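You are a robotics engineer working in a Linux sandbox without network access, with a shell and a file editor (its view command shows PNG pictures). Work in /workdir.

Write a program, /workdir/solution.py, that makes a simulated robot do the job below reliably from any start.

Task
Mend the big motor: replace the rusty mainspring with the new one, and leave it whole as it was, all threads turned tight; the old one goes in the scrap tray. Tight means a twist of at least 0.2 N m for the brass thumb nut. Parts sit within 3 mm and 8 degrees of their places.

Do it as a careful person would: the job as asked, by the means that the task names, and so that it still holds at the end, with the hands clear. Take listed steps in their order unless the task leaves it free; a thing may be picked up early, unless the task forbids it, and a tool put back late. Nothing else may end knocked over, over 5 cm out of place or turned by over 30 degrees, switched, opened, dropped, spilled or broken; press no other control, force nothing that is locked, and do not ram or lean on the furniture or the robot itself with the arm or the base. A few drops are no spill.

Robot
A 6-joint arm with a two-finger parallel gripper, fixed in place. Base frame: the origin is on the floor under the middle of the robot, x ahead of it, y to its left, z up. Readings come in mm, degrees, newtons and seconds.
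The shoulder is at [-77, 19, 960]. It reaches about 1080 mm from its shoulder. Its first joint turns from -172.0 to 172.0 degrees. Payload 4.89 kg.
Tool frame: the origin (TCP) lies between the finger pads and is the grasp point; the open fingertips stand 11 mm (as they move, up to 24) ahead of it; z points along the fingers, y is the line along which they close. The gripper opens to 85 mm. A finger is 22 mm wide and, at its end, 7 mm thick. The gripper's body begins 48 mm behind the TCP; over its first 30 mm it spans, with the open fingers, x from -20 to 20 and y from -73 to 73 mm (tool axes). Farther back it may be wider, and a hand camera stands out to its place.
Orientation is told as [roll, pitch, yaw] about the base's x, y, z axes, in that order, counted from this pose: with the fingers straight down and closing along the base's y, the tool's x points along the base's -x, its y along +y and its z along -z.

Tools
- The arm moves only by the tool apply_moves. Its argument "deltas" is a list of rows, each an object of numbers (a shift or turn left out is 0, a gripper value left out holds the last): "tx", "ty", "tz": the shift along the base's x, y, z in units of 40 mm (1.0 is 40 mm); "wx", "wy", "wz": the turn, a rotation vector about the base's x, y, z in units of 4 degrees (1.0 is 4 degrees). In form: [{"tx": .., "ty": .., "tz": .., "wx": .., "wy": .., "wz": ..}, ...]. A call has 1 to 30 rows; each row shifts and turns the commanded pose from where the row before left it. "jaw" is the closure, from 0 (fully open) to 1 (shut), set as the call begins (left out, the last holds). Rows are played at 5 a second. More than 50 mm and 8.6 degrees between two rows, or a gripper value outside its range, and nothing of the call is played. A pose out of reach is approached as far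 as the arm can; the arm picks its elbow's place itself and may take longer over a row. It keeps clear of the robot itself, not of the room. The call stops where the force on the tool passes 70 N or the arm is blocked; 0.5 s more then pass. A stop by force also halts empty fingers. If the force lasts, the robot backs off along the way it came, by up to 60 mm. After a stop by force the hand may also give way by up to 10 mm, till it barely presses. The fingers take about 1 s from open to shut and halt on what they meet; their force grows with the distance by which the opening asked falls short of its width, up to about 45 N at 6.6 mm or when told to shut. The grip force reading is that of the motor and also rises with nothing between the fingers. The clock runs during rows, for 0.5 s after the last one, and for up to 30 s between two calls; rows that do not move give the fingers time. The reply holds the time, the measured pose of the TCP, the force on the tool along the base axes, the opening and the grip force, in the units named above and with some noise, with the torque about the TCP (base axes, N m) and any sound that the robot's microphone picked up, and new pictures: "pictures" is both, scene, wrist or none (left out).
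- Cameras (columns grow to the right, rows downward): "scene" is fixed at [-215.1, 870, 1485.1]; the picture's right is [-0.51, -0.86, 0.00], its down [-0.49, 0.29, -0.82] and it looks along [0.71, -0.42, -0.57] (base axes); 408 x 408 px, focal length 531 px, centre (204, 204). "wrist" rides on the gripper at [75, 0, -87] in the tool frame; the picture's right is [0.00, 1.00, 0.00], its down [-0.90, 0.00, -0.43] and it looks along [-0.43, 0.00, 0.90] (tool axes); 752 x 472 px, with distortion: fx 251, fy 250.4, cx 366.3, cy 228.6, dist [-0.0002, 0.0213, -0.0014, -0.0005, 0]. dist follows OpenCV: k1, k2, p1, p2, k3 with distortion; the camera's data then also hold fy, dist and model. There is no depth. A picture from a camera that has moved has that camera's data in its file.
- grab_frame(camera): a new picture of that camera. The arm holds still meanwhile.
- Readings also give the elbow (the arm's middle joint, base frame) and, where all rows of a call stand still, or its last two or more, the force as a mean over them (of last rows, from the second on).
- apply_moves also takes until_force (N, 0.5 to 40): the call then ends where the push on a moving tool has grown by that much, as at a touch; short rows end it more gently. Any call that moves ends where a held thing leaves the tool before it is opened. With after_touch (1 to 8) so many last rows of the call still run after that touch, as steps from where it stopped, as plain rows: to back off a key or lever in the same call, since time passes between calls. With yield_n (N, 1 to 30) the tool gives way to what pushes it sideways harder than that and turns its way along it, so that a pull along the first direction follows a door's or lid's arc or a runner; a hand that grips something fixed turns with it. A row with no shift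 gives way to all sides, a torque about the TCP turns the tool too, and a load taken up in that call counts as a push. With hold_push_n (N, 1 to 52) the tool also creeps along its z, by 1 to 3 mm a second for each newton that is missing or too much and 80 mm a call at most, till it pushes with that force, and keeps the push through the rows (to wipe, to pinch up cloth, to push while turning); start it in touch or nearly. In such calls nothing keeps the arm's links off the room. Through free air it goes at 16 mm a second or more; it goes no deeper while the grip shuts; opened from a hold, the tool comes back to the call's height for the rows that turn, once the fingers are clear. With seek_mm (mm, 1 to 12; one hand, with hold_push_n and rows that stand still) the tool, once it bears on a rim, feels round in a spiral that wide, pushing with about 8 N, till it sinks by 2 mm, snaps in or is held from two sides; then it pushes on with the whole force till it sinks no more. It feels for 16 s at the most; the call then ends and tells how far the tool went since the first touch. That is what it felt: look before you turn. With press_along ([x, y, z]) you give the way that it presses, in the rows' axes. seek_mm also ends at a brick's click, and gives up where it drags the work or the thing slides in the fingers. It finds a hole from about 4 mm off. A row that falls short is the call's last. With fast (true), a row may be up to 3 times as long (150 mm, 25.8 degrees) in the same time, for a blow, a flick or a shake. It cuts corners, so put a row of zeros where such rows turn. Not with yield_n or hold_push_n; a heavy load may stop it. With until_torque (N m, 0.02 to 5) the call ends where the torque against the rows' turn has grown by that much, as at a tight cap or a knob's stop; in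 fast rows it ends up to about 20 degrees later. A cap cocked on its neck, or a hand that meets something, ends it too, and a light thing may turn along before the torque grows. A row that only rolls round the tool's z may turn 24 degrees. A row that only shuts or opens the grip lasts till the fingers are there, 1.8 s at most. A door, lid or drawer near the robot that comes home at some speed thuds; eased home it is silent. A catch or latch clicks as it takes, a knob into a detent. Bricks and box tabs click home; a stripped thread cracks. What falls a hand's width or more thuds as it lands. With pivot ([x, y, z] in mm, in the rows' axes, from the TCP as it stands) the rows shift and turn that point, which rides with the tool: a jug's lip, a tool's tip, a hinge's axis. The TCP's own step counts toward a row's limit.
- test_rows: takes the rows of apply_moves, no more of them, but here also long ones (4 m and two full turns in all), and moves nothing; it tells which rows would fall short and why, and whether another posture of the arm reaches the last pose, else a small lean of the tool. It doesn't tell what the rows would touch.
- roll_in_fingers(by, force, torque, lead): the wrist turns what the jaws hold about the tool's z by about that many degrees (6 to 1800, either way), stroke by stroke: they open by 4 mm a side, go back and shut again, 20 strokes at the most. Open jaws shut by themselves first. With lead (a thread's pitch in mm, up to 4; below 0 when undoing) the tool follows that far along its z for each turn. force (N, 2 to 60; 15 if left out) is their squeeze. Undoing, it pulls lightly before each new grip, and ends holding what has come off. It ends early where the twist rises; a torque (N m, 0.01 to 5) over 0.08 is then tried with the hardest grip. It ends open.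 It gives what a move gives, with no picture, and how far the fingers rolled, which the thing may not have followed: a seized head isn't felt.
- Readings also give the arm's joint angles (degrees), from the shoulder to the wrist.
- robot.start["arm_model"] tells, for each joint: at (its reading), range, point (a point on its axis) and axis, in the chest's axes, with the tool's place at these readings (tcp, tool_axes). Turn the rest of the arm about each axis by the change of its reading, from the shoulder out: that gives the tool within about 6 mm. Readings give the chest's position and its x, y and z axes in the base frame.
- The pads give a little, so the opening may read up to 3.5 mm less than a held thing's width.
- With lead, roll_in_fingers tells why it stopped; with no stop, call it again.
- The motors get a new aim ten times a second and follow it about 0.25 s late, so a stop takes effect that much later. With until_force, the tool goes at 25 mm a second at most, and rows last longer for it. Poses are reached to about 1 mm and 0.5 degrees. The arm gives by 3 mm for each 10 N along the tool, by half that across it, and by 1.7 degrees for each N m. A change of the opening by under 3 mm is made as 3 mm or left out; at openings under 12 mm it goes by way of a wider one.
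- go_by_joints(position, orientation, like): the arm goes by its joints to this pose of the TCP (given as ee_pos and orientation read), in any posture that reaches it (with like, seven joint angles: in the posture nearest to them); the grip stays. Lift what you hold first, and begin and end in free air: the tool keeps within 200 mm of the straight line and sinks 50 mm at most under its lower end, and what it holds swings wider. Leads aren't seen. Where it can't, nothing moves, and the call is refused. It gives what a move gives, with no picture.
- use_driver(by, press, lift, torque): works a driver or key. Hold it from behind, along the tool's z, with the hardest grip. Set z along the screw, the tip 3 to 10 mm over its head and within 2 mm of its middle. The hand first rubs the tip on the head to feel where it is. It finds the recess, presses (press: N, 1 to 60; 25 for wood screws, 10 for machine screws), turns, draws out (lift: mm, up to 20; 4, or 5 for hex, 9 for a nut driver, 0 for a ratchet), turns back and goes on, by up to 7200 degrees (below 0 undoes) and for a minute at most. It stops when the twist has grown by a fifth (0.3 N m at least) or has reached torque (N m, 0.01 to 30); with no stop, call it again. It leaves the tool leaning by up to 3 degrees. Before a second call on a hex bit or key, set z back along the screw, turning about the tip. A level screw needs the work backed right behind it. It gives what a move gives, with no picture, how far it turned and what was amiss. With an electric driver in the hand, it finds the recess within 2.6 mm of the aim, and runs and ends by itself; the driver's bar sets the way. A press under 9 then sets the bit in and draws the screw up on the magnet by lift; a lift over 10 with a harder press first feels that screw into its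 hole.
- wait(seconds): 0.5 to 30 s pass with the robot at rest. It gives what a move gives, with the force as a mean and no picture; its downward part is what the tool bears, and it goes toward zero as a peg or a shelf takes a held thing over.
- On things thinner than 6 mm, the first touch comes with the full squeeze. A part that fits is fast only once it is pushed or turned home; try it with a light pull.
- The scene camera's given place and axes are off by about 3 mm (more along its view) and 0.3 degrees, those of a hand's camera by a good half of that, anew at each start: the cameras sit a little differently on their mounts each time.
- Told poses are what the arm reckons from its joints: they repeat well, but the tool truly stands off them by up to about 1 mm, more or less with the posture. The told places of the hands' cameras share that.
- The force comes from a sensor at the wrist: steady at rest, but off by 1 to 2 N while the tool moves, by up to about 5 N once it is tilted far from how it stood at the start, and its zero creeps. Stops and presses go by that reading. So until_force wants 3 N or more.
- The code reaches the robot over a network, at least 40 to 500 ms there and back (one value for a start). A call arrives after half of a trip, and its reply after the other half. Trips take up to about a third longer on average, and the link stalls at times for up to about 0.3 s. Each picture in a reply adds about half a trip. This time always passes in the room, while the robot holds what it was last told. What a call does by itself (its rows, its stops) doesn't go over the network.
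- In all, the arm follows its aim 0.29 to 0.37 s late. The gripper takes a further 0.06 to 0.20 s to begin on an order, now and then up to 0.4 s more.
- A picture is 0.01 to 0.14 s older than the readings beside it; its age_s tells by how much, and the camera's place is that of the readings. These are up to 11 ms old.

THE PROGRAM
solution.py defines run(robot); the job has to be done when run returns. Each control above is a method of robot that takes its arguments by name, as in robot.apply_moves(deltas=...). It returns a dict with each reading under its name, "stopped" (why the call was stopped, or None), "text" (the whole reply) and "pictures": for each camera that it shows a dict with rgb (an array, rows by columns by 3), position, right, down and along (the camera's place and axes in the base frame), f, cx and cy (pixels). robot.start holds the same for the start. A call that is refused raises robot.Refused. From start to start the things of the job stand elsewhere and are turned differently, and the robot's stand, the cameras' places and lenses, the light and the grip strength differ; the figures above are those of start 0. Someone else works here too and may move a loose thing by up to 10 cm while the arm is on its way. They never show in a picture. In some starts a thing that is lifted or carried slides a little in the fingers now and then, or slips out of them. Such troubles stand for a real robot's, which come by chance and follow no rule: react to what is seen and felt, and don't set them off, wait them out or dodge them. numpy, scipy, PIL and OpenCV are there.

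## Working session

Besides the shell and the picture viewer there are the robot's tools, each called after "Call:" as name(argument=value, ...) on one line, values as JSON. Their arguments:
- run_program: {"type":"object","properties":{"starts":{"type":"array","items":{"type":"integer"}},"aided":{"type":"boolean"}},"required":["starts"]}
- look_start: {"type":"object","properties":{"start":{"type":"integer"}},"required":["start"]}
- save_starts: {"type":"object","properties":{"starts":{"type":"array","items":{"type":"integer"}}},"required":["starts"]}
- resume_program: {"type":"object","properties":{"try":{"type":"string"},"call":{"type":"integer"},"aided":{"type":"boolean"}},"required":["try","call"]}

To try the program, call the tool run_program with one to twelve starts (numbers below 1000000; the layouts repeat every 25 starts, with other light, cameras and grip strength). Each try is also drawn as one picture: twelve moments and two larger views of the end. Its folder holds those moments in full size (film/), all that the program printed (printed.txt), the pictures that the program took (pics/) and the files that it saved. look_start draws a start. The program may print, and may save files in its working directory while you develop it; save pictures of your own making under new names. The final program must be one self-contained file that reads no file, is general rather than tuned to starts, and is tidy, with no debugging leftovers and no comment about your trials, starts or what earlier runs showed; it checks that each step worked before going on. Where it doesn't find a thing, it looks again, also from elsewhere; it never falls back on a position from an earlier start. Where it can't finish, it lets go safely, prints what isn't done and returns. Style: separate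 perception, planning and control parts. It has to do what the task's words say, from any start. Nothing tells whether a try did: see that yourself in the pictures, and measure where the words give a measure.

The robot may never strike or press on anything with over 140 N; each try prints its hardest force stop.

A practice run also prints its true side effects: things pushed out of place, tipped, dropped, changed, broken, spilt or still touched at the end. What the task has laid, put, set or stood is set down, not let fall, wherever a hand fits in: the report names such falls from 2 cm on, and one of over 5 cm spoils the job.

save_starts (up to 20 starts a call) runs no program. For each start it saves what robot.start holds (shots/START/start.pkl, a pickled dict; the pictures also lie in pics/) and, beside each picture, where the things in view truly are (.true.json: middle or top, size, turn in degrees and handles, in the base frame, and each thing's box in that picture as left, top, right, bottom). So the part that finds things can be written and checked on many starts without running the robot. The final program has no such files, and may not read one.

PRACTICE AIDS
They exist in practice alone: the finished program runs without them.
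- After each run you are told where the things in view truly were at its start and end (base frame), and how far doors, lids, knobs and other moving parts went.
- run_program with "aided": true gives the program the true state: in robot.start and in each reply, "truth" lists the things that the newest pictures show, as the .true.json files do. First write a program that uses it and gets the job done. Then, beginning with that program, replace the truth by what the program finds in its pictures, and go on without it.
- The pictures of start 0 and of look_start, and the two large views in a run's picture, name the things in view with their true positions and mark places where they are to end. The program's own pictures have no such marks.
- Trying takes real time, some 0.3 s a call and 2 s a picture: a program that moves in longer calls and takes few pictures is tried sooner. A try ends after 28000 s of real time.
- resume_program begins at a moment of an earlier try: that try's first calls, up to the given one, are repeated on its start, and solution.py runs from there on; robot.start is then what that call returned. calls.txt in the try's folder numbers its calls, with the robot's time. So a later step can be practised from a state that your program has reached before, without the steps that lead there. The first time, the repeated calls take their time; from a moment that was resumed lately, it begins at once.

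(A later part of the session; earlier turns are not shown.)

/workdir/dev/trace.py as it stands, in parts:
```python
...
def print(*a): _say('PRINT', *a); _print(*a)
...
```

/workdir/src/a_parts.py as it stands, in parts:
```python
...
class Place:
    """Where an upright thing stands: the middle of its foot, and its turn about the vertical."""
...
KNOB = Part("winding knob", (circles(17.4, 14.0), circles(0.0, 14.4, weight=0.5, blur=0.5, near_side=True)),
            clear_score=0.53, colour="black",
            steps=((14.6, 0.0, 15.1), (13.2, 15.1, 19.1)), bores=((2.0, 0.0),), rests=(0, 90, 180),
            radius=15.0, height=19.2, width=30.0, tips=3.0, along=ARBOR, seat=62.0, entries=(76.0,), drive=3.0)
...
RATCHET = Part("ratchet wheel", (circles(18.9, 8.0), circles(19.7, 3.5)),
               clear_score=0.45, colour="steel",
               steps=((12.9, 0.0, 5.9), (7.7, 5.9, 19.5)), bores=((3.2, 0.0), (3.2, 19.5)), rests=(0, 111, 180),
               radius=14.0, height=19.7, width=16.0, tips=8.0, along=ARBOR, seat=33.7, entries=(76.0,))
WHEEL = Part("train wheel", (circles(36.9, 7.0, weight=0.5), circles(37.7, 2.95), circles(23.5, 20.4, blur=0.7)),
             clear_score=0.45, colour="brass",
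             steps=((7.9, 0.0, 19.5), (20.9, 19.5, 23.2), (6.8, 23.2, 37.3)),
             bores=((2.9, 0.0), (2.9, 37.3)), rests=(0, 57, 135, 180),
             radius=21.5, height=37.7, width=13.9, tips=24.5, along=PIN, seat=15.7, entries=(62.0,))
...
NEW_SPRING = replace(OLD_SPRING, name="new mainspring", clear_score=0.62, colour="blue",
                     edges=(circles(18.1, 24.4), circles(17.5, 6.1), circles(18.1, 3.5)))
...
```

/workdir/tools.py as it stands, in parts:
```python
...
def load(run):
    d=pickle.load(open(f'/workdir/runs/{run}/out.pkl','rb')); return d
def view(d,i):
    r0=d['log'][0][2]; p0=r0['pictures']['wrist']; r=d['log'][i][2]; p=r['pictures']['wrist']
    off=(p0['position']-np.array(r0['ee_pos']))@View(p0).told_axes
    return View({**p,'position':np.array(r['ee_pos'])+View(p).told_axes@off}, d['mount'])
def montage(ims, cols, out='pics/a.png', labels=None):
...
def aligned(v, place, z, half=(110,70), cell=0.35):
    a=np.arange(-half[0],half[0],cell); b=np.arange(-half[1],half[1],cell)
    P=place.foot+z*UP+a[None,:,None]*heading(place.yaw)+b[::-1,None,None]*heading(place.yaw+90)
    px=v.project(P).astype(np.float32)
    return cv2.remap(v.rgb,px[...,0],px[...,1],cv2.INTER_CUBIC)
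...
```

Call:
run_program(starts=[100,101,102,103,104,105,106,107,108,109,110,111])

```text
start 100: the program ran to its end; ended at 1676 s after 478 calls; force stops 0; side effects: none; picture: runs/036_start100/film.png
truly, at the start (base frame, mm): new mainspring middle [653.0, 514.0, 769.0], turned -103.0 degrees; ratchet wheel middle [559.0, 707.0, 804.0], turned -45.0 degrees; brass train wheel middle [585.0, 681.0, 795.0], turned -45.0 degrees; green top plate middle [576.0, 690.0, 812.0], turned -45.0 degrees; brass thumb nut middle [531.0, 735.0, 824.0], turned -45.0 degrees; brass thumb nut middle [621.0, 645.0, 824.0], turned -45.0 degrees; black winding knob middle [559.0, 707.0, 832.0], turned -45.0 degrees; rusty mainspring middle [559.0, 707.0, 785.0], turned -45.0 degrees; scrap tray top [785.0, 474.0, 764.0], turned -45.0 degrees; scrap tray middle [785.0, 474.0, 772.0], turned -45.0 degrees
truly, at the end (base frame, mm): new mainspring middle [559.0, 707.0, 785.0], turned -102.0 degrees; brass train wheel middle [585.0, 681.0, 795.0], turned -45.0 degrees; green top plate middle [576.0, 690.0, 812.0], turned -45.0 degrees; brass thumb nut middle [531.0, 734.0, 824.0], turned 48.0 degrees; brass thumb nut middle [621.0, 645.0, 824.0], turned 46.0 degrees; black winding knob middle [559.0, 707.0, 832.0], turned -44.0 degrees; rusty mainspring middle [784.0, 475.0, 773.0], turned -135.0 degrees; scrap tray top [785.0, 474.0, 764.0], turned -45.0 degrees; big clockwork motor middle [576.0, 690.0, 798.0], turned -45.0 degrees; zero button middle [810.0, 747.0, 783.0], slid to -0.0 (shut 0.0, open 3.0); tachometer spindle middle [756.0, 830.0, 770.0], turned to -0.0 degrees (shut 0.0, open 360.0); hand tachometer middle [799.0, 763.0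, 772.0], turned 123.0 degrees; broken mainspring middle [820.0, 639.0, 764.0], turned -45.0 degrees; scrap tray middle [785.0, 474.0, 772.0], turned -45.0 degrees; cork work board middle [604.0, 980.0, 764.0], turned -44.0 degrees; black lead plug middle [824.0, 909.0, 767.0], turned -45.0 degrees
truly, parts that move: zero button slides from 0 (shut) to 3 (open) mm: -0 at the start, -0 to -0 on the way, -0 at the end; tachometer spindle turns from 0 (shut) to 360 (open) degrees: -0 at the start, -0 to -0 on the way, -0 at the end; tachometer pointer turns from 0 (shut) to 270 (open) degrees: 0 at the start, 0 to 0 on the way, 0 at the end; kitchen scale tare button slides from 0 (shut) to 2 (open) mm: -0 at the start, -0 to -0 on the way, -0 at the end; smooth black clockwork motor winding square turns from 0 (shut) to -360 (open) degrees: 0 at the start, 0 to 0 on the way, 0 at the end; smooth black motor brake lever turns from 0 (shut) to -22 (open) degrees: 0 at the start, 0 to 0 on the way, 0 at the end; smooth black motor reversing lever turns from 0 (shut) to -20 (open) degrees: 0 at the start, 0 to 0 on the way, 0 at the end; electric motor reversing lever turns from 0 (shut) to 28 (open) degrees: 0 at the start, 0 to 0 on the way, 0 at the end
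the top plate is no longer where it was; trying again
The motor is mended.

start 101: the program ran to its end; ended at 1600 s after 442 calls; force stops 0; side effects: none; picture: runs/036_start101/film.png
truly, at the start (base frame, mm): new mainspring middle [662.0, 601.0, 769.0], turned -107.0 degrees; brass train wheel middle [549.0, 716.0, 795.0], turned -45.0 degrees; green top plate middle [541.0, 725.0, 812.0], turned -45.0 degrees; brass thumb nut middle [496.0, 770.0, 824.0], turned -45.0 degrees; brass thumb nut middle [586.0, 680.0, 824.0], turned -45.0 degrees; black winding knob middle [524.0, 742.0, 832.0], turned -45.0 degrees; rusty mainspring middle [524.0, 742.0, 785.0], turned -45.0 degrees; scrap tray top [749.0, 509.0, 764.0], turned -45.0 degrees
truly, at the end (base frame, mm): new mainspring middle [523.0, 742.0, 785.0], turned -108.0 degrees; brass train wheel middle [549.0, 716.0, 795.0], turned -45.0 degrees; green top plate middle [540.0, 725.0, 812.0], turned -45.0 degrees; brass thumb nut middle [496.0, 770.0, 824.0], turned -112.0 degrees; brass thumb nut middle [585.0, 680.0, 824.0], turned 46.0 degrees; black winding knob middle [523.0, 742.0, 832.0], turned -45.0 degrees; rusty mainspring middle [749.0, 509.0, 773.0], turned -135.0 degrees; scrap tray top [749.0, 509.0, 764.0], turned -45.0 degrees; big clockwork motor middle [540.0, 725.0, 798.0], turned -45.0 degrees; tachometer spindle middle [720.0, 865.0, 770.0], turned to -0.0 degrees (shut 0.0, open 360.0); hand tachometer middle [763.0, 799.0, 772.0], turned 123.0 degrees; broken mainspring middle [784.0, 674.0, 764.0], turned -45.0 degrees; scrap tray middle [749.0, 509.0, 772.0], turned -45.0 degrees; cork work board middle [569.0, 1015.0, 764.0], turned -44.0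 degrees; black lead plug middle [788.0, 945.0, 767.0], turned -45.0 degrees
truly, parts that move: tachometer pointer turns from 0 (shut) to 270 (open) degrees: 0 at the start, 0 to 0 on the way, 0 at the end; tachometer spindle turns from 0 (shut) to 360 (open) degrees: -0 at the start, -0 to -0 on the way, -0 at the end; zero button slides from 0 (shut) to 3 (open) mm: -0 at the start, -0 to -0 on the way, -0 at the end; kitchen scale tare button slides from 0 (shut) to 2 (open) mm: -0 at the start, -0 to -0 on the way, -0 at the end; smooth black clockwork motor winding square turns from 0 (shut) to -360 (open) degrees: 0 at the start, 0 to 0 on the way, 0 at the end; smooth black clockwork motor drive shaft turns from 0 (shut) to 360 (open) degrees: 0 at the start, 0 to 0 on the way, 0 at the end
The motor is mended.

start 102: the program ran to its end; ended at 1635 s after 485 calls; force stops 0; side effects: none; picture: runs/036_start102/film.png
truly, at the start (base frame, mm): new mainspring middle [803.0, 557.0, 769.0], turned -45.0 degrees; brass train wheel middle [656.0, 610.0, 795.0], turned -45.0 degrees; green top plate middle [647.0, 619.0, 812.0], turned -45.0 degrees; brass thumb nut middle [602.0, 664.0, 824.0], turned -45.0 degrees; brass thumb nut middle [692.0, 574.0, 824.0], turned -45.0 degrees; black winding knob middle [630.0, 636.0, 832.0], turned -45.0 degrees; rusty mainspring middle [630.0, 636.0, 785.0], turned -45.0 degrees; scrap tray top [856.0, 403.0, 764.0], turned -45.0 degrees; big clockwork motor middle [647.0, 619.0, 798.0], turned -45.0 degrees
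truly, at the end (base frame, mm): new mainspring middle [630.0, 635.0, 785.0], turned 29.0 degrees; brass train wheel middle [656.0, 610.0, 795.0], turned -45.0 degrees; green top plate middle [646.0, 619.0, 812.0], turned -45.0 degrees; brass thumb nut middle [602.0, 663.0, 824.0], turned 47.0 degrees; brass thumb nut middle [692.0, 573.0, 824.0], turned 25.0 degrees; black winding knob middle [630.0, 635.0, 832.0], turned -45.0 degrees; rusty mainspring middle [855.0, 403.0, 773.0], turned -135.0 degrees; scrap tray top [856.0, 403.0, 764.0], turned -45.0 degrees; big clockwork motor middle [647.0, 618.0, 798.0], turned -45.0 degrees; zero button middle [881.0, 676.0, 783.0], slid to -0.0 (shut 0.0, open 3.0); tachometer spindle middle [827.0, 759.0, 770.0], turned to -0.0 degrees (shut 0.0, open 360.0); hand tachometer middle [870.0, 692.0, 772.0], turned 123.0 degrees; broken mainspring middle [891.0, 568.0, 764.0], turned -45.0 degrees; scrap tray middle [856.0, 403.0, 772.0], turned -45.0 degrees; cork work board middle [675.0, 909.0, 764.0], turned -44.0 degrees; black lead plug middle [895.0, 838.0, 767.0], turned -45.0 degrees
truly, parts that move: kitchen scale tare button slides from 0 (shut) to 2 (open) mm: -0 at the start, -0 to -0 on the way, -0 at the end; tachometer pointer turns from 0 (shut) to 270 (open) degrees: 0 at the start, 0 to 0 on the way, 0 at the end; tachometer spindle turns from 0 (shut) to 360 (open) degrees: -0 at the start, -0 to -0 on the way, -0 at the end; zero button slides from 0 (shut) to 3 (open) mm: -0 at the start, -0 to -0 on the way, -0 at the end; smooth black clockwork motor winding square turns from 0 (shut) to -360 (open) degrees: 0 at the start, 0 to 0 on the way, 0 at the end; smooth black clockwork motor drive shaft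 turns from 0 (shut) to 360 (open) degrees: 0 at the start, 0 to 0 on the way, 0 at the end; electric motor reversing lever turns from 0 (shut) to 28 (open) degrees: 0 at the start, 0 to 0 on the way, 0 at the end; smooth black motor brake lever turns from 0 (shut) to -22 (open) degrees: 0 at the start, 0 to 0 on the way, 0 at the end
The motor is mended.

start 103: the program ran to its end; ended at 1769 s after 469 calls; force stops 0; side effects: none; picture: runs/036_start103/film.png
truly, at the start (base frame, mm): new mainspring middle [697.0, 513.0, 769.0], turned -120.0 degrees; ratchet wheel middle [595.0, 671.0, 804.0], turned -45.0 degrees; brass train wheel middle [620.0, 645.0, 795.0], turned -45.0 degrees; green top plate middle [612.0, 654.0, 812.0], turned -45.0 degrees; brass thumb nut middle [567.0, 699.0, 824.0], turned -45.0 degrees; brass thumb nut middle [657.0, 609.0, 824.0], turned -45.0 degrees; black winding knob middle [595.0, 671.0, 832.0], turned -45.0 degrees; rusty mainspring middle [595.0, 671.0, 785.0], turned -45.0 degrees; scrap tray top [820.0, 438.0, 764.0], turned -45.0 degrees
truly, at the end (base frame, mm): new mainspring middle [595.0, 671.0, 785.0], turned -120.0 degrees; ratchet wheel middle [594.0, 671.0, 804.0], turned -45.0 degrees; brass train wheel middle [620.0, 645.0, 795.0], turned -45.0 degrees; green top plate middle [612.0, 654.0, 812.0], turned -45.0 degrees; brass thumb nut middle [567.0, 699.0, 824.0], turned 46.0 degrees; brass thumb nut middle [656.0, 609.0, 824.0], turned 23.0 degrees; black winding knob middle [594.0, 671.0, 832.0], turned -47.0 degrees; rusty mainspring middle [820.0, 438.0, 773.0], turned -135.0 degrees; scrap tray top [820.0, 438.0, 764.0], turned -45.0 degrees; big clockwork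 motor middle [611.0, 654.0, 798.0], turned -45.0 degrees; zero button middle [845.0, 711.0, 783.0], slid to -0.0 (shut 0.0, open 3.0); tachometer spindle middle [791.0, 794.0, 770.0], turned to -0.0 degrees (shut 0.0, open 360.0); hand tachometer middle [834.0, 728.0, 772.0], turned 123.0 degrees; broken mainspring middle [855.0, 603.0, 764.0], turned -45.0 degrees; scrap tray middle [820.0, 438.0, 772.0], turned -45.0 degrees; cork work board middle [640.0, 944.0, 764.0], turned -44.0 degrees
truly, parts that move: zero button slides from 0 (shut) to 3 (open) mm: -0 at the start, -0 to -0 on the way, -0 at the end; tachometer spindle turns from 0 (shut) to 360 (open) degrees: -0 at the start, -0 to -0 on the way, -0 at the end; tachometer pointer turns from 0 (shut) to 270 (open) degrees: 0 at the start, 0 to 0 on the way, 0 at the end; kitchen scale tare button slides from 0 (shut) to 2 (open) mm: -0 at the start, -0 to -0 on the way, -0 at the end; smooth black clockwork motor winding square turns from 0 (shut) to -360 (open) degrees: 0 at the start, 0 to 0 on the way, 0 at the end; smooth black clockwork motor drive shaft turns from 0 (shut) to 360 (open) degrees: 0 at the start, 0 to 0 on the way, 0 at the end; electric motor reversing lever turns from 0 (shut) to 28 (open) degrees: 0 at the start, 0 to 0 on the way, 0 at the end
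the winding knob is no longer where it was; trying again
The motor is mended.

start 104: the program ran to its end; ended at 1681 s after 481 calls; force stops 0; side effects: none; picture: runs/036_start104/film.png
truly, at the start (base frame, mm): new mainspring middle [645.0, 372.0, 769.0], turned 150.0 degrees; brass train wheel middle [585.0, 539.0, 795.0], turned -45.0 degrees; green top plate middle [576.0, 548.0, 812.0], turned -45.0 degrees; brass thumb nut middle [531.0, 593.0, 824.0], turned -45.0 degrees; brass thumb nut middle [621.0, 503.0, 824.0], turned -45.0 degrees; black winding knob middle [559.0, 565.0, 832.0], turned -45.0 degrees; rusty mainspring middle [559.0, 565.0, 785.0], turned -45.0 degrees; scrap tray top [785.0, 332.0, 764.0], turned -45.0 degrees; scrap tray middle [785.0, 332.0, 772.0], turned -45.0 degrees
truly, at the end (base frame, mm): new mainspring middle [559.0, 565.0, 785.0], turned 150.0 degrees; brass train wheel middle [585.0, 539.0, 795.0], turned -55.0 degrees; green top plate middle [575.0, 548.0, 812.0], turned -45.0 degrees; brass thumb nut middle [531.0, 593.0, 824.0], turned 17.0 degrees; brass thumb nut middle [620.0, 503.0, 824.0], turned 22.0 degrees; black winding knob middle [559.0, 565.0, 832.0], turned -45.0 degrees; rusty mainspring middle [784.0, 332.0, 773.0], turned -135.0 degrees; scrap tray top [785.0, 332.0, 764.0], turned -45.0 degrees; big clockwork motor middle [576.0, 548.0, 798.0], turned -45.0 degrees; zero button middle [810.0, 605.0, 783.0], slid to -0.0 (shut 0.0, open 3.0); tachometer spindle middle [756.0, 688.0, 770.0], turned to -0.0 degrees (shut 0.0, open 360.0); hand tachometer middle [799.0, 622.0, 772.0], turned 123.0 degrees; broken mainspring middle [820.0, 497.0, 764.0], turned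 -45.0 degrees; scrap tray middle [785.0, 332.0, 772.0], turned -45.0 degrees; cork work board middle [605.0, 839.0, 764.0], turned -44.0 degrees; black lead plug middle [824.0, 767.0, 767.0], turned -45.0 degrees
truly, parts that move: zero button slides from 0 (shut) to 3 (open) mm: -0 at the start, -0 to -0 on the way, -0 at the end; tachometer spindle turns from 0 (shut) to 360 (open) degrees: -0 at the start, -0 to -0 on the way, -0 at the end; tachometer pointer turns from 0 (shut) to 270 (open) degrees: 0 at the start, 0 to 0 on the way, 0 at the end; smooth black clockwork motor winding square turns from 0 (shut) to -360 (open) degrees: 0 at the start, 0 to 0 on the way, 0 at the end; smooth black clockwork motor drive shaft turns from 0 (shut) to 360 (open) degrees: 0 at the start, 0 to 0 on the way, 0 at the end; kitchen scale tare button slides from 0 (shut) to 2 (open) mm: -0 at the start, -0 to -0 on the way, -0 at the end; smooth black motor reversing lever turns from 0 (shut) to -20 (open) degrees: 0 at the start, 0 to 0 on the way, 0 at the end
the first thumb nut slipped out of the fingers; trying again
the new mainspring has slid in the fingers; trying again
The motor is mended.

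start 105: the program ran to its end; ended at 2045 s after 545 calls; force stops 0; side effects: none; picture: runs/036_start105/film.png
truly, at the start (base frame, mm): new mainspring middle [513.0, 488.0, 769.0], turned -87.0 degrees; ratchet wheel middle [453.0, 671.0, 804.0], turned -45.0 degrees; brass train wheel middle [479.0, 645.0, 795.0], turned -45.0 degrees; green top plate middle [470.0, 654.0, 812.0], turned -45.0 degrees; brass thumb nut middle [425.0, 699.0, 824.0], turned -45.0 degrees; brass thumb nut middle [515.0, 609.0, 824.0], turned -45.0 degrees; black winding knob middle [453.0, 671.0, 832.0], turned -45.0 degrees; rusty mainspring middle [453.0, 671.0, 785.0], turned -45.0 degrees; scrap tray top [679.0, 438.0, 764.0], turned -45.0 degrees; scrap tray middle [679.0, 438.0, 772.0], turned -45.0 degrees; kitchen scale tare button middle [830.0, 491.0, 779.0], slid to -0.0 (shut 0.0, open 2.0); broken mainspring middle [714.0, 603.0, 764.0], turned -45.0 degrees
truly, at the end (base frame, mm): new mainspring middle [453.0, 671.0, 785.0], turned -87.0 degrees; brass train wheel middle [479.0, 645.0, 795.0], turned -46.0 degrees; green top plate middle [470.0, 654.0, 812.0], turned -45.0 degrees; brass thumb nut middle [425.0, 699.0, 824.0], turned -116.0 degrees; brass thumb nut middle [515.0, 609.0, 824.0], turned 47.0 degrees; black winding knob middle [453.0, 671.0, 832.0], turned -139.0 degrees; rusty mainspring middle [679.0, 438.0, 773.0], turned -135.0 degrees; scrap tray top [679.0, 438.0, 764.0], turned -45.0 degrees; big clockwork motor middle [470.0, 654.0, 798.0], turned -45.0 degrees; zero button middle [704.0, 711.0, 783.0], slid to -0.0 (shut 0.0, open 3.0); tachometer spindle middle [650.0, 794.0, 770.0], turned to -0.0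 degrees (shut 0.0, open 360.0); hand tachometer middle [693.0, 728.0, 772.0], turned 123.0 degrees; broken mainspring middle [714.0, 603.0, 764.0], turned -45.0 degrees; scrap tray middle [679.0, 438.0, 772.0], turned -45.0 degrees; cork work board middle [499.0, 944.0, 764.0], turned -44.0 degrees; black lead plug middle [718.0, 874.0, 767.0], turned -45.0 degrees
truly, parts that move: kitchen scale tare button slides from 0 (shut) to 2 (open) mm: -0 at the start, -0 to -0 on the way, -0 at the end; tachometer pointer turns from 0 (shut) to 270 (open) degrees: 0 at the start, 0 to 0 on the way, 0 at the end; zero button slides from 0 (shut) to 3 (open) mm: -0 at the start, -0 to -0 on the way, -0 at the end; tachometer spindle turns from 0 (shut) to 360 (open) degrees: -0 at the start, -0 to -0 on the way, -0 at the end; smooth black clockwork motor winding square turns from 0 (shut) to -360 (open) degrees: 0 at the start, 0 to 0 on the way, 0 at the end
the winding knob slipped out of the fingers; trying again
the first thumb nut is no longer where it was; trying again
The motor is mended.

start 106: the program ran to its end; ended at 1589 s after 448 calls; force stops 0; side effects: none; picture: runs/036_start106/film.png
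truly, at the start (base frame, mm): new mainspring middle [619.0, 432.0, 769.0], turned -56.0 degrees; brass train wheel middle [620.0, 575.0, 795.0], turned -45.0 degrees; green top plate middle [612.0, 583.0, 812.0], turned -45.0 degrees; brass thumb nut middle [567.0, 628.0, 824.0], turned -45.0 degrees; brass thumb nut middle [657.0, 538.0, 824.0], turned -45.0 degrees; black winding knob middle [595.0, 600.0, 832.0], turned -45.0 degrees; rusty mainspring middle [595.0, 600.0, 785.0], turned -45.0 degrees; scrap tray top [765.0, 383.0, 764.0], turned -129.0 degrees
truly, at the end (base frame, mm): new mainspring middle [595.0, 601.0, 785.0], turned -56.0 degrees; brass train wheel middle [620.0, 575.0, 795.0], turned -53.0 degrees; green top plate middle [611.0, 583.0, 812.0], turned -45.0 degrees; brass thumb nut middle [567.0, 628.0, 824.0], turned 47.0 degrees; brass thumb nut middle [656.0, 538.0, 824.0], turned 27.0 degrees; black winding knob middle [595.0, 600.0, 832.0], turned -45.0 degrees; rusty mainspring middle [765.0, 383.0, 773.0], turned 141.0 degrees; scrap tray top [765.0, 383.0, 764.0], turned -129.0 degrees; big clockwork motor middle [612.0, 583.0, 798.0], turned -45.0 degrees; zero button middle [845.0, 640.0, 783.0], slid to -0.0 (shut 0.0, open 3.0); tachometer spindle middle [791.0, 723.0, 770.0], turned to -0.0 degrees (shut 0.0, open 360.0); hand tachometer middle [834.0, 657.0, 772.0], turned 123.0 degrees; scrap tray middle [765.0, 383.0, 772.0], turned -129.0 degrees; broken mainspring middle [855.0, 533.0, 764.0], turned -45.0 degrees; cork work board middle [640.0, 873.0, 764.0], turned -44.0 degrees; black lead plug middle [859.0, 803.0, 767.0], turned -45.0 degrees
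truly, parts that move: zero button slides from 0 (shut) to 3 (open) mm: -0 at the start, -0 to -0 on the way, -0 at the end; tachometer spindle turns from 0 (shut) to 360 (open) degrees: -0 at the start, -0 to -0 on the way, -0 at the end; tachometer pointer turns from 0 (shut) to 270 (open) degrees: 0 at the start, 0 to 0 on the way, 0 at the end; smooth black clockwork motor winding square turns from 0 (shut) to -360 (open) degrees: 0 at the start, 0 to 0 on the way, 0 at the end; smooth black clockwork motor drive shaft turns from 0 (shut) to 360 (open) degrees: 0 at the start, 0 to 0 on the way, 0 at the end; kitchen scale tare button slides from 0 (shut) to 2 (open) mm: -0 at the start, -0 to -0 on the way, -0 at the end; electric motor reversing lever turns from 0 (shut) to 28 (open) degrees: 0 at the start, 0 to 0 on the way, 0 at the end; smooth black motor brake lever turns from 0 (shut) to -22 (open) degrees: 0 at the start, 0 to 0 on the way, 0 at the end
The motor is mended.

start 107: the program ran to its end; ended at 1660 s after 442 calls; force stops 0; side effects: none; picture: runs/036_start107/film.png
truly, at the start (base frame, mm): new mainspring middle [698.0, 509.0, 769.0], turned 169.0 degrees; green top plate middle [612.0, 654.0, 812.0], turned -45.0 degrees; brass thumb nut middle [567.0, 699.0, 824.0], turned -45.0 degrees; brass thumb nut middle [657.0, 609.0, 824.0], turned -45.0 degrees; black winding knob middle [595.0, 671.0, 832.0], turned -45.0 degrees; rusty mainspring middle [595.0, 671.0, 785.0], turned -45.0 degrees; scrap tray top [820.0, 438.0, 764.0], turned -45.0 degrees
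truly, at the end (base frame, mm): new mainspring middle [595.0, 672.0, 785.0], turned 169.0 degrees; brass train wheel middle [621.0, 646.0, 795.0], turned -45.0 degrees; green top plate middle [611.0, 654.0, 812.0], turned -45.0 degrees; brass thumb nut middle [567.0, 699.0, 824.0], turned 49.0 degrees; brass thumb nut middle [656.0, 609.0, 824.0], turned 26.0 degrees; black winding knob middle [595.0, 671.0, 832.0], turned -45.0 degrees; rusty mainspring middle [820.0, 438.0, 773.0], turned -135.0 degrees; scrap tray top [820.0, 438.0, 764.0], turned -45.0 degrees; big clockwork motor middle [612.0, 654.0, 798.0], turned -45.0 degrees; zero button middle [845.0, 711.0, 783.0], slid to -0.0 (shut 0.0, open 3.0); tachometer spindle middle [791.0, 794.0, 770.0], turned to -0.0 degrees (shut 0.0, open 360.0); hand tachometer middle [834.0, 728.0, 772.0], turned 123.0 degrees; broken mainspring middle [855.0, 603.0, 764.0], turned -45.0 degrees; scrap tray middle [820.0, 438.0, 772.0], turned -45.0 degrees; cork work board middle [640.0, 944.0, 764.0], turned -44.0 degrees; black lead plug middle [859.0, 874.0, 767.0], turned -45.0 degrees
truly, parts that move: tachometer spindle turns from 0 (shut) to 360 (open) degrees: -0 at the start, -0 to -0 on the way, -0 at the end; tachometer pointer turns from 0 (shut) to 270 (open) degrees: 0 at the start, 0 to 0 on the way, 0 at the end; zero button slides from 0 (shut) to 3 (open) mm: -0 at the start, -0 to -0 on the way, -0 at the end; kitchen scale tare button slides from 0 (shut) to 2 (open) mm: -0 at the start, -0 to -0 on the way, -0 at the end; smooth black clockwork motor winding square turns from 0 (shut) to -360 (open) degrees: 0 at the start, 0 to 0 on the way, 0 at the end; smooth black clockwork motor drive shaft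 turns from 0 (shut) to 360 (open) degrees: 0 at the start, 0 to 0 on the way, 0 at the end; electric motor reversing lever turns from 0 (shut) to 28 (open) degrees: 0 at the start, 0 to 0 on the way, 0 at the end; smooth black motor brake lever turns from 0 (shut) to -22 (open) degrees: 0 at the start, 0 to 0 on the way, 0 at the end
The motor is mended.

start 108: the program ran to its end; ended at 1641 s after 498 calls; force stops 0; side effects: none; picture: runs/036_start108/film.png
truly, at the start (base frame, mm): new mainspring middle [830.0, 528.0, 769.0], turned 133.0 degrees; brass train wheel middle [656.0, 610.0, 795.0], turned -45.0 degrees; green top plate middle [647.0, 619.0, 812.0], turned -45.0 degrees; brass thumb nut middle [602.0, 664.0, 824.0], turned -45.0 degrees; brass thumb nut middle [692.0, 574.0, 824.0], turned -45.0 degrees; black winding knob middle [630.0, 636.0, 832.0], turned -45.0 degrees; rusty mainspring middle [630.0, 636.0, 785.0], turned -45.0 degrees; scrap tray top [745.0, 432.0, 764.0], turned -48.0 degrees; scrap tray middle [745.0, 432.0, 772.0], turned -48.0 degrees
truly, at the end (base frame, mm): new mainspring middle [629.0, 635.0, 785.0], turned -150.0 degrees; brass train wheel middle [655.0, 610.0, 795.0], turned -44.0 degrees; green top plate middle [647.0, 619.0, 812.0], turned -45.0 degrees; brass thumb nut middle [602.0, 663.0, 824.0], turned 52.0 degrees; brass thumb nut middle [692.0, 574.0, 824.0], turned 25.0 degrees; black winding knob middle [630.0, 635.0, 832.0], turned -44.0 degrees; rusty mainspring middle [745.0, 432.0, 773.0], turned -138.0 degrees; scrap tray top [745.0, 432.0, 764.0], turned -48.0 degrees; big clockwork motor middle [647.0, 619.0, 798.0], turned -45.0 degrees; scrap tray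 middle [745.0, 432.0, 772.0], turned -48.0 degrees; zero button middle [881.0, 676.0, 783.0], slid to -0.0 (shut 0.0, open 3.0); tachometer spindle middle [827.0, 759.0, 770.0], turned to -0.0 degrees (shut 0.0, open 360.0); hand tachometer middle [870.0, 692.0, 772.0], turned 123.0 degrees; broken mainspring middle [891.0, 568.0, 764.0], turned -45.0 degrees; cork work board middle [675.0, 909.0, 764.0], turned -44.0 degrees; black lead plug middle [895.0, 838.0, 767.0], turned -45.0 degrees
truly, parts that move: zero button slides from 0 (shut) to 3 (open) mm: -0 at the start, -0 to -0 on the way, -0 at the end; tachometer spindle turns from 0 (shut) to 360 (open) degrees: -0 at the start, -0 to -0 on the way, -0 at the end; tachometer pointer turns from 0 (shut) to 270 (open) degrees: 0 at the start, 0 to 0 on the way, 0 at the end; kitchen scale tare button slides from 0 (shut) to 2 (open) mm: -0 at the start, -0 to -0 on the way, -0 at the end; electric motor reversing lever turns from 0 (shut) to 28 (open) degrees: 0 at the start, 0 to 0 on the way, 0 at the end; smooth black motor brake lever turns from 0 (shut) to -22 (open) degrees: 0 at the start, 0 to 0 on the way, 0 at the end; smooth black motor reversing lever turns from 0 (shut) to -20 (open) degrees: 0 at the start, 0 to 0 on the way, 0 at the end; smooth black clockwork motor winding square turns from 0 (shut) to -360 (open) degrees: 0 at the start, 0 to 0 on the way, 0 at the end
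the first thumb nut slipped out of the fingers; trying again
the new mainspring has slid in the fingers; trying again
The motor is mended.

start 109: the program ran to its end; ended at 1520 s after 455 calls; force stops 0; side effects: none; picture: runs/036_start109/film.png
truly, at the start (base frame, mm): new mainspring middle [436.0, 607.0, 769.0], turned 110.0 degrees; brass train wheel middle [514.0, 681.0, 795.0], turned -45.0 degrees; green top plate middle [506.0, 689.0, 812.0], turned -45.0 degrees; brass thumb nut middle [461.0, 734.0, 824.0], turned -45.0 degrees; brass thumb nut middle [550.0, 645.0, 824.0], turned -45.0 degrees; black winding knob middle [489.0, 706.0, 832.0], turned -45.0 degrees; rusty mainspring middle [489.0, 706.0, 785.0], turned -45.0 degrees; scrap tray top [642.0, 544.0, 764.0], turned 99.0 degrees; scrap tray middle [642.0, 544.0, 772.0], turned 99.0 degrees; big clockwork motor middle [506.0, 689.0, 798.0], turned -45.0 degrees
truly, at the end (base frame, mm): new mainspring middle [489.0, 707.0, 785.0], turned 109.0 degrees; brass train wheel middle [514.0, 680.0, 795.0], turned -46.0 degrees; green top plate middle [506.0, 689.0, 812.0], turned -46.0 degrees; brass thumb nut middle [461.0, 735.0, 824.0], turned -116.0 degrees; brass thumb nut middle [550.0, 644.0, 824.0], turned -133.0 degrees; black winding knob middle [489.0, 706.0, 832.0], turned -45.0 degrees; rusty mainspring middle [641.0, 545.0, 773.0], turned -172.0 degrees; scrap tray top [642.0, 544.0, 764.0], turned 99.0 degrees; big clockwork motor middle [505.0, 689.0, 798.0], turned -46.0 degrees; scrap tray middle [642.0, 544.0, 772.0], turned 99.0 degrees; tachometer spindle middle [685.0, 830.0, 770.0], turned to -0.0 degrees (shut 0.0, open 360.0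); hand tachometer middle [728.0, 763.0, 772.0], turned 123.0 degrees; broken mainspring middle [749.0, 639.0, 764.0], turned -45.0 degrees; cork work board middle [534.0, 979.0, 764.0], turned -44.0 degrees; black lead plug middle [753.0, 909.0, 767.0], turned -45.0 degrees
truly, parts that move: zero button slides from 0 (shut) to 3 (open) mm: -0 at the start, -0 to -0 on the way, -0 at the end; tachometer spindle turns from 0 (shut) to 360 (open) degrees: -0 at the start, -0 to -0 on the way, -0 at the end; tachometer pointer turns from 0 (shut) to 270 (open) degrees: 0 at the start, 0 to 0 on the way, 0 at the end; kitchen scale tare button slides from 0 (shut) to 2 (open) mm: -0 at the start, -0 to -0 on the way, -0 at the end; smooth black clockwork motor winding square turns from 0 (shut) to -360 (open) degrees: 0 at the start, 0 to 0 on the way, 0 at the end; smooth black clockwork motor drive shaft turns from 0 (shut) to 360 (open) degrees: 0 at the start, 0 to 0 on the way, 0 at the end; electric motor reversing lever turns from 0 (shut) to 28 (open) degrees: 0 at the start, 0 to 0 on the way, 0 at the end; smooth black motor brake lever turns from 0 (shut) to -22 (open) degrees: 0 at the start, 0 to 0 on the way, 0 at the end
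The motor is mended.

start 110: the program ran to its end; ended at 1794 s after 464 calls; force stops 0; side effects: none; picture: runs/036_start110/film.png
truly, at the start (base frame, mm): new mainspring middle [678.0, 440.0, 769.0], turned -135.0 degrees; brass train wheel middle [620.0, 575.0, 795.0], turned -45.0 degrees; green top plate middle [612.0, 583.0, 812.0], turned -45.0 degrees; brass thumb nut middle [567.0, 628.0, 824.0], turned -45.0 degrees; brass thumb nut middle [657.0, 538.0, 824.0], turned -45.0 degrees; black winding knob middle [595.0, 600.0, 832.0], turned -45.0 degrees; rusty mainspring middle [595.0, 600.0, 785.0], turned -45.0 degrees; scrap tray top [820.0, 368.0, 764.0], turned -45.0 degrees
truly, at the end (base frame, mm): new mainspring middle [594.0, 600.0, 785.0], turned -135.0 degrees; brass train wheel middle [620.0, 574.0, 795.0], turned -45.0 degrees; green top plate middle [611.0, 583.0, 812.0], turned -45.0 degrees; brass thumb nut middle [566.0, 628.0, 824.0], turned 20.0 degrees; brass thumb nut middle [656.0, 538.0, 824.0], turned 25.0 degrees; black winding knob middle [594.0, 600.0, 832.0], turned -44.0 degrees; rusty mainspring middle [821.0, 368.0, 773.0], turned -135.0 degrees; scrap tray top [820.0, 368.0, 764.0], turned -45.0 degrees; big clockwork motor middle [611.0, 583.0, 798.0], turned -45.0 degrees; zero button middle [845.0, 640.0, 783.0], slid to -0.0 (shut 0.0, open 3.0); tachometer spindle middle [791.0, 723.0, 770.0], turned to -0.0 degrees (shut 0.0, open 360.0); hand tachometer middle [834.0, 657.0, 772.0], turned 123.0 degrees; broken mainspring middle [855.0, 533.0, 764.0], turned -45.0 degrees; scrap tray middle [820.0, 368.0, 772.0], turned -45.0 degrees; cork work board middle [640.0, 873.0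, 764.0], turned -44.0 degrees; black lead plug middle [859.0, 803.0, 767.0], turned -45.0 degrees
truly, parts that move: zero button slides from 0 (shut) to 3 (open) mm: -0 at the start, -0 to -0 on the way, -0 at the end; tachometer spindle turns from 0 (shut) to 360 (open) degrees: -0 at the start, -0 to -0 on the way, -0 at the end; tachometer pointer turns from 0 (shut) to 270 (open) degrees: 0 at the start, 0 to 0 on the way, 0 at the end; smooth black clockwork motor winding square turns from 0 (shut) to -360 (open) degrees: 0 at the start, 0 to 0 on the way, 0 at the end; smooth black clockwork motor drive shaft turns from 0 (shut) to 360 (open) degrees: 0 at the start, 0 to 0 on the way, 0 at the end; kitchen scale tare button slides from 0 (shut) to 2 (open) mm: -0 at the start, -0 to -0 on the way, -0 at the end; electric motor reversing lever turns from 0 (shut) to 28 (open) degrees: 0 at the start, 0 to 0 on the way, 0 at the end; smooth black motor brake lever turns from 0 (shut) to -22 (open) degrees: 0 at the start, 0 to 0 on the way, 0 at the end
the first thumb nut slipped out of the fingers; trying again
The motor is mended.

start 111: the program ran to its end; ended at 1817 s after 550 calls; force stops 0; side effects: none; picture: runs/036_start111/film.png
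truly, at the start (base frame, mm): new mainspring middle [493.0, 786.0, 769.0], turned -163.0 degrees; green top plate middle [611.0, 654.0, 812.0], turned -45.0 degrees; brass thumb nut middle [566.0, 699.0, 824.0], turned -45.0 degrees; brass thumb nut middle [656.0, 609.0, 824.0], turned -45.0 degrees; black winding knob middle [594.0, 671.0, 832.0], turned -45.0 degrees; rusty mainspring middle [594.0, 671.0, 785.0], turned -45.0 degrees; scrap tray top [820.0, 439.0, 764.0], turned -45.0 degrees; big clockwork motor middle [611.0, 654.0, 798.0], turned -45.0 degrees
truly, at the end (base frame, mm): new mainspring middle [595.0, 671.0, 785.0], turned -163.0 degrees; brass train wheel middle [620.0, 645.0, 795.0], turned -45.0 degrees; green top plate middle [611.0, 655.0, 812.0], turned -46.0 degrees; brass thumb nut middle [566.0, 699.0, 824.0], turned 61.0 degrees; brass thumb nut middle [656.0, 609.0, 824.0], turned 23.0 degrees; black winding knob middle [594.0, 671.0, 832.0], turned -15.0 degrees; rusty mainspring middle [820.0, 438.0, 773.0], turned -135.0 degrees; scrap tray top [820.0, 439.0, 764.0], turned -45.0 degrees; big clockwork motor middle [611.0, 654.0, 798.0], turned -45.0 degrees; tachometer spindle middle [791.0, 794.0, 770.0], turned to -0.0 degrees (shut 0.0, open 360.0); hand tachometer middle [834.0, 728.0, 772.0], turned 123.0 degrees; broken mainspring middle [855.0, 604.0, 764.0], turned -45.0 degrees; scrap tray middle [820.0, 439.0, 772.0], turned -45.0 degrees; cork work board middle [640.0, 944.0, 764.0], turned -44.0 degrees; black lead plug middle [859.0, 874.0, 767.0], turned -45.0 degrees
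truly, parts that move: kitchen scale tare button slides from 0 (shut) to 2 (open) mm: -0 at the start, -0 to -0 on the way, -0 at the end; tachometer pointer turns from 0 (shut) to 270 (open) degrees: 0 at the start, 0 to 0 on the way, 0 at the end; tachometer spindle turns from 0 (shut) to 360 (open) degrees: -0 at the start, -0 to -0 on the way, -0 at the end; zero button slides from 0 (shut) to 3 (open) mm: -0 at the start, -0 to -0 on the way, -0 at the end; smooth black clockwork motor winding square turns from 0 (shut) to -360 (open) degrees: 0 at the start, 0 to 0 on the way, 0 at the end; electric motor reversing lever turns from 0 (shut) to 28 (open) degrees: 0 at the start, 0 to 0 on the way, 0 at the end; outer terminal nut turns from 0 (shut) to 360 (open) degrees: -0 at the start, -0 to -0 on the way, -0 at the end; smooth black motor reversing lever turns from 0 (shut) to -20 (open) degrees: 0 at the start, 0 to 0 on the way, 0 at the end
the top plate has slid in the fingers; trying again
the top plate slipped out of the fingers
The motor is mended.
```

```bash
cd /workdir; cat > /tmp/x.py <<'E'
from tools import *
import glob,json
ims=[];labs=[]
for s in range(100,112):
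    f=cv2.imread(f'runs/036_start{s}/film.png')[...,::-1]
    ims.append(f[600:1000,120:520]); labs.append(s)
fs=sorted(glob.glob('runs/036_start105/pics/*')); print(len(fs),fs[-4:])
ims=[];labs=[]
for s in range(100,112):
    f=cv2.imread(sorted(glob.glob(f'runs/036_start{s}/film/*.png'))[-1])[...,::-1]
    h,w=f.shape[:2]; ims.append(cv2.resize(f[int(h*.42):int(h*.92),int(w*.25):w],(420,280),interpolation=cv2.INTER_AREA)); labs.append(s)
print(f.shape)
montage(ims,3,labels=labs)
t=json.load(open(glob.glob('shots/0/pics/*scene.true.json')[0]))
for th in (t if isinstance(t,list) else t['things']): print(th)
E
python3 -u - < /tmp/x.py | cut -c1-330
```

```text
202 ['runs/036_start105/pics/577_wrist.json', 'runs/036_start105/pics/577_wrist.png', 'runs/036_start105/pics/581_wrist.json', 'runs/036_start105/pics/581_wrist.png']
(400, 640, 3)
{'name': 'new mainspring', 'centre': [653.0, 514.0, 769.0], 'size': [57.0, 57.0, 18.0], 'yaw': -103.0, 'tilt': 0, 'foot_top_z': [760.0, 778.0], 'box': [127, 223, 153, 244]}
{'name': 'green top plate', 'centre': [576.0, 689.0, 812.0], 'size': [152.0, 51.0, 12.0], 'yaw': -45.0, 'tilt': 0, 'foot_top_z': [806.0, 818.0], 'box': [40, 237, 100, 296]}
{'name': 'brass thumb nut', 'centre': [531.0, 734.0, 824.0], 'size': [25.0, 25.0, 13.0], 'yaw': -45.0, 'tilt': 0, 'foot_top_z': [818.0, 831.0], 'box': [48, 274, 63, 287]}
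{'name': 'brass thumb nut', 'centre': [621.0, 645.0, 824.0], 'size': [25.0, 25.0, 13.0], 'yaw': -45.0, 'tilt': 0, 'foot_top_z': [818.0, 831.0], 'box': [79, 233, 92, 244]}
{'name': 'black winding knob', 'centre': [559.0, 706.0, 832.0], 'size': [30.0, 30.0, 19.0], 'yaw': -45.0, 'tilt': 0, 'foot_top_z': [822.0, 841.0], 'box': [56, 256, 74, 274]}
{'name': 'rusty mainspring', 'centre': [559.0, 706.0, 785.0], 'size': [57.0, 57.0, 18.0], 'yaw': -45.0, 'tilt': 0, 'foot_top_z': [776.0, 794.0], 'box': [53, 275, 85, 298]}
{'name': 'scrap tray', 'top': [785.0, 474.0, 764.0], 'size': [104.0, 90.0], 'yaw': -45.0}
```

View /workdir/pics/a.png

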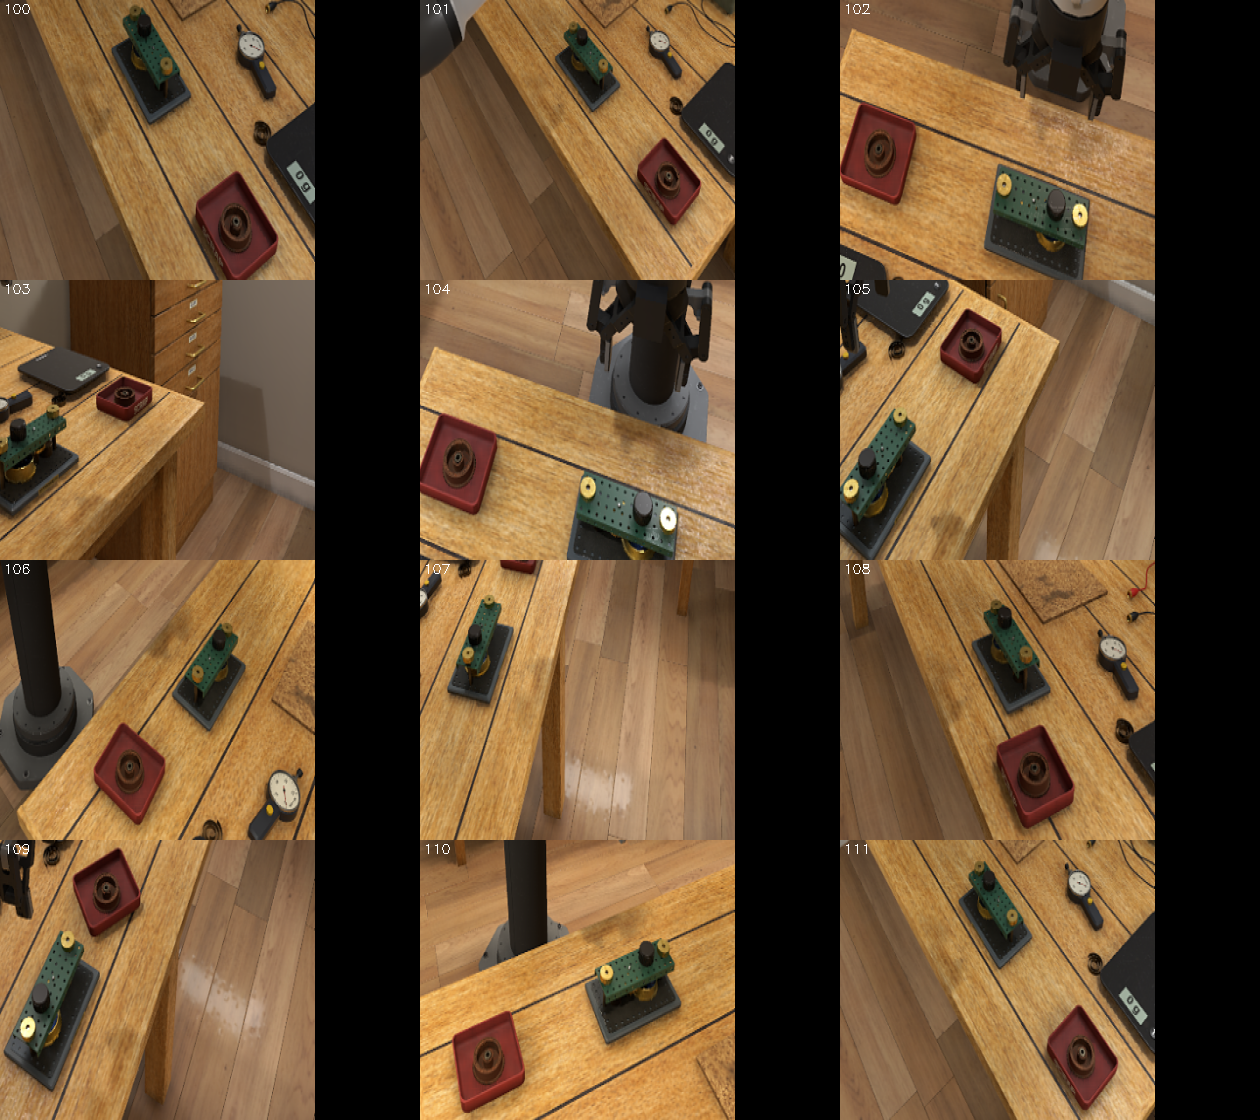

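```bash
cd /workdir && cat > /tmp/x.py <<'E'
from tools import *
ims=[];labs=[]
for run in ('033_start87','033_start96'):
    d=load(run)
    for name,part in (('winding knob',KNOB),('ratchet wheel',RATCHET),('train wheel',WHEEL),('new mainspring',NEW_SPRING)):
        ss=[s for s in d['sights'] if s[1]==name and s[5] is not None]
        s=[s for s in ss if s[4]==6.0][0]
        v=view(d,s[0]); im=aligned(v,Place(s[5],0),part.height if part is not WHEEL else 23,half=(34,34),cell=0.22)
        im=255*(im/255.)**(0.5 if part is KNOB else 0.9)
        ims.append(im); labs.append(name)
montage(ims,4,labels=labs)
E
python3 -u - < /tmp/x.py
```

```text
(no output)
```

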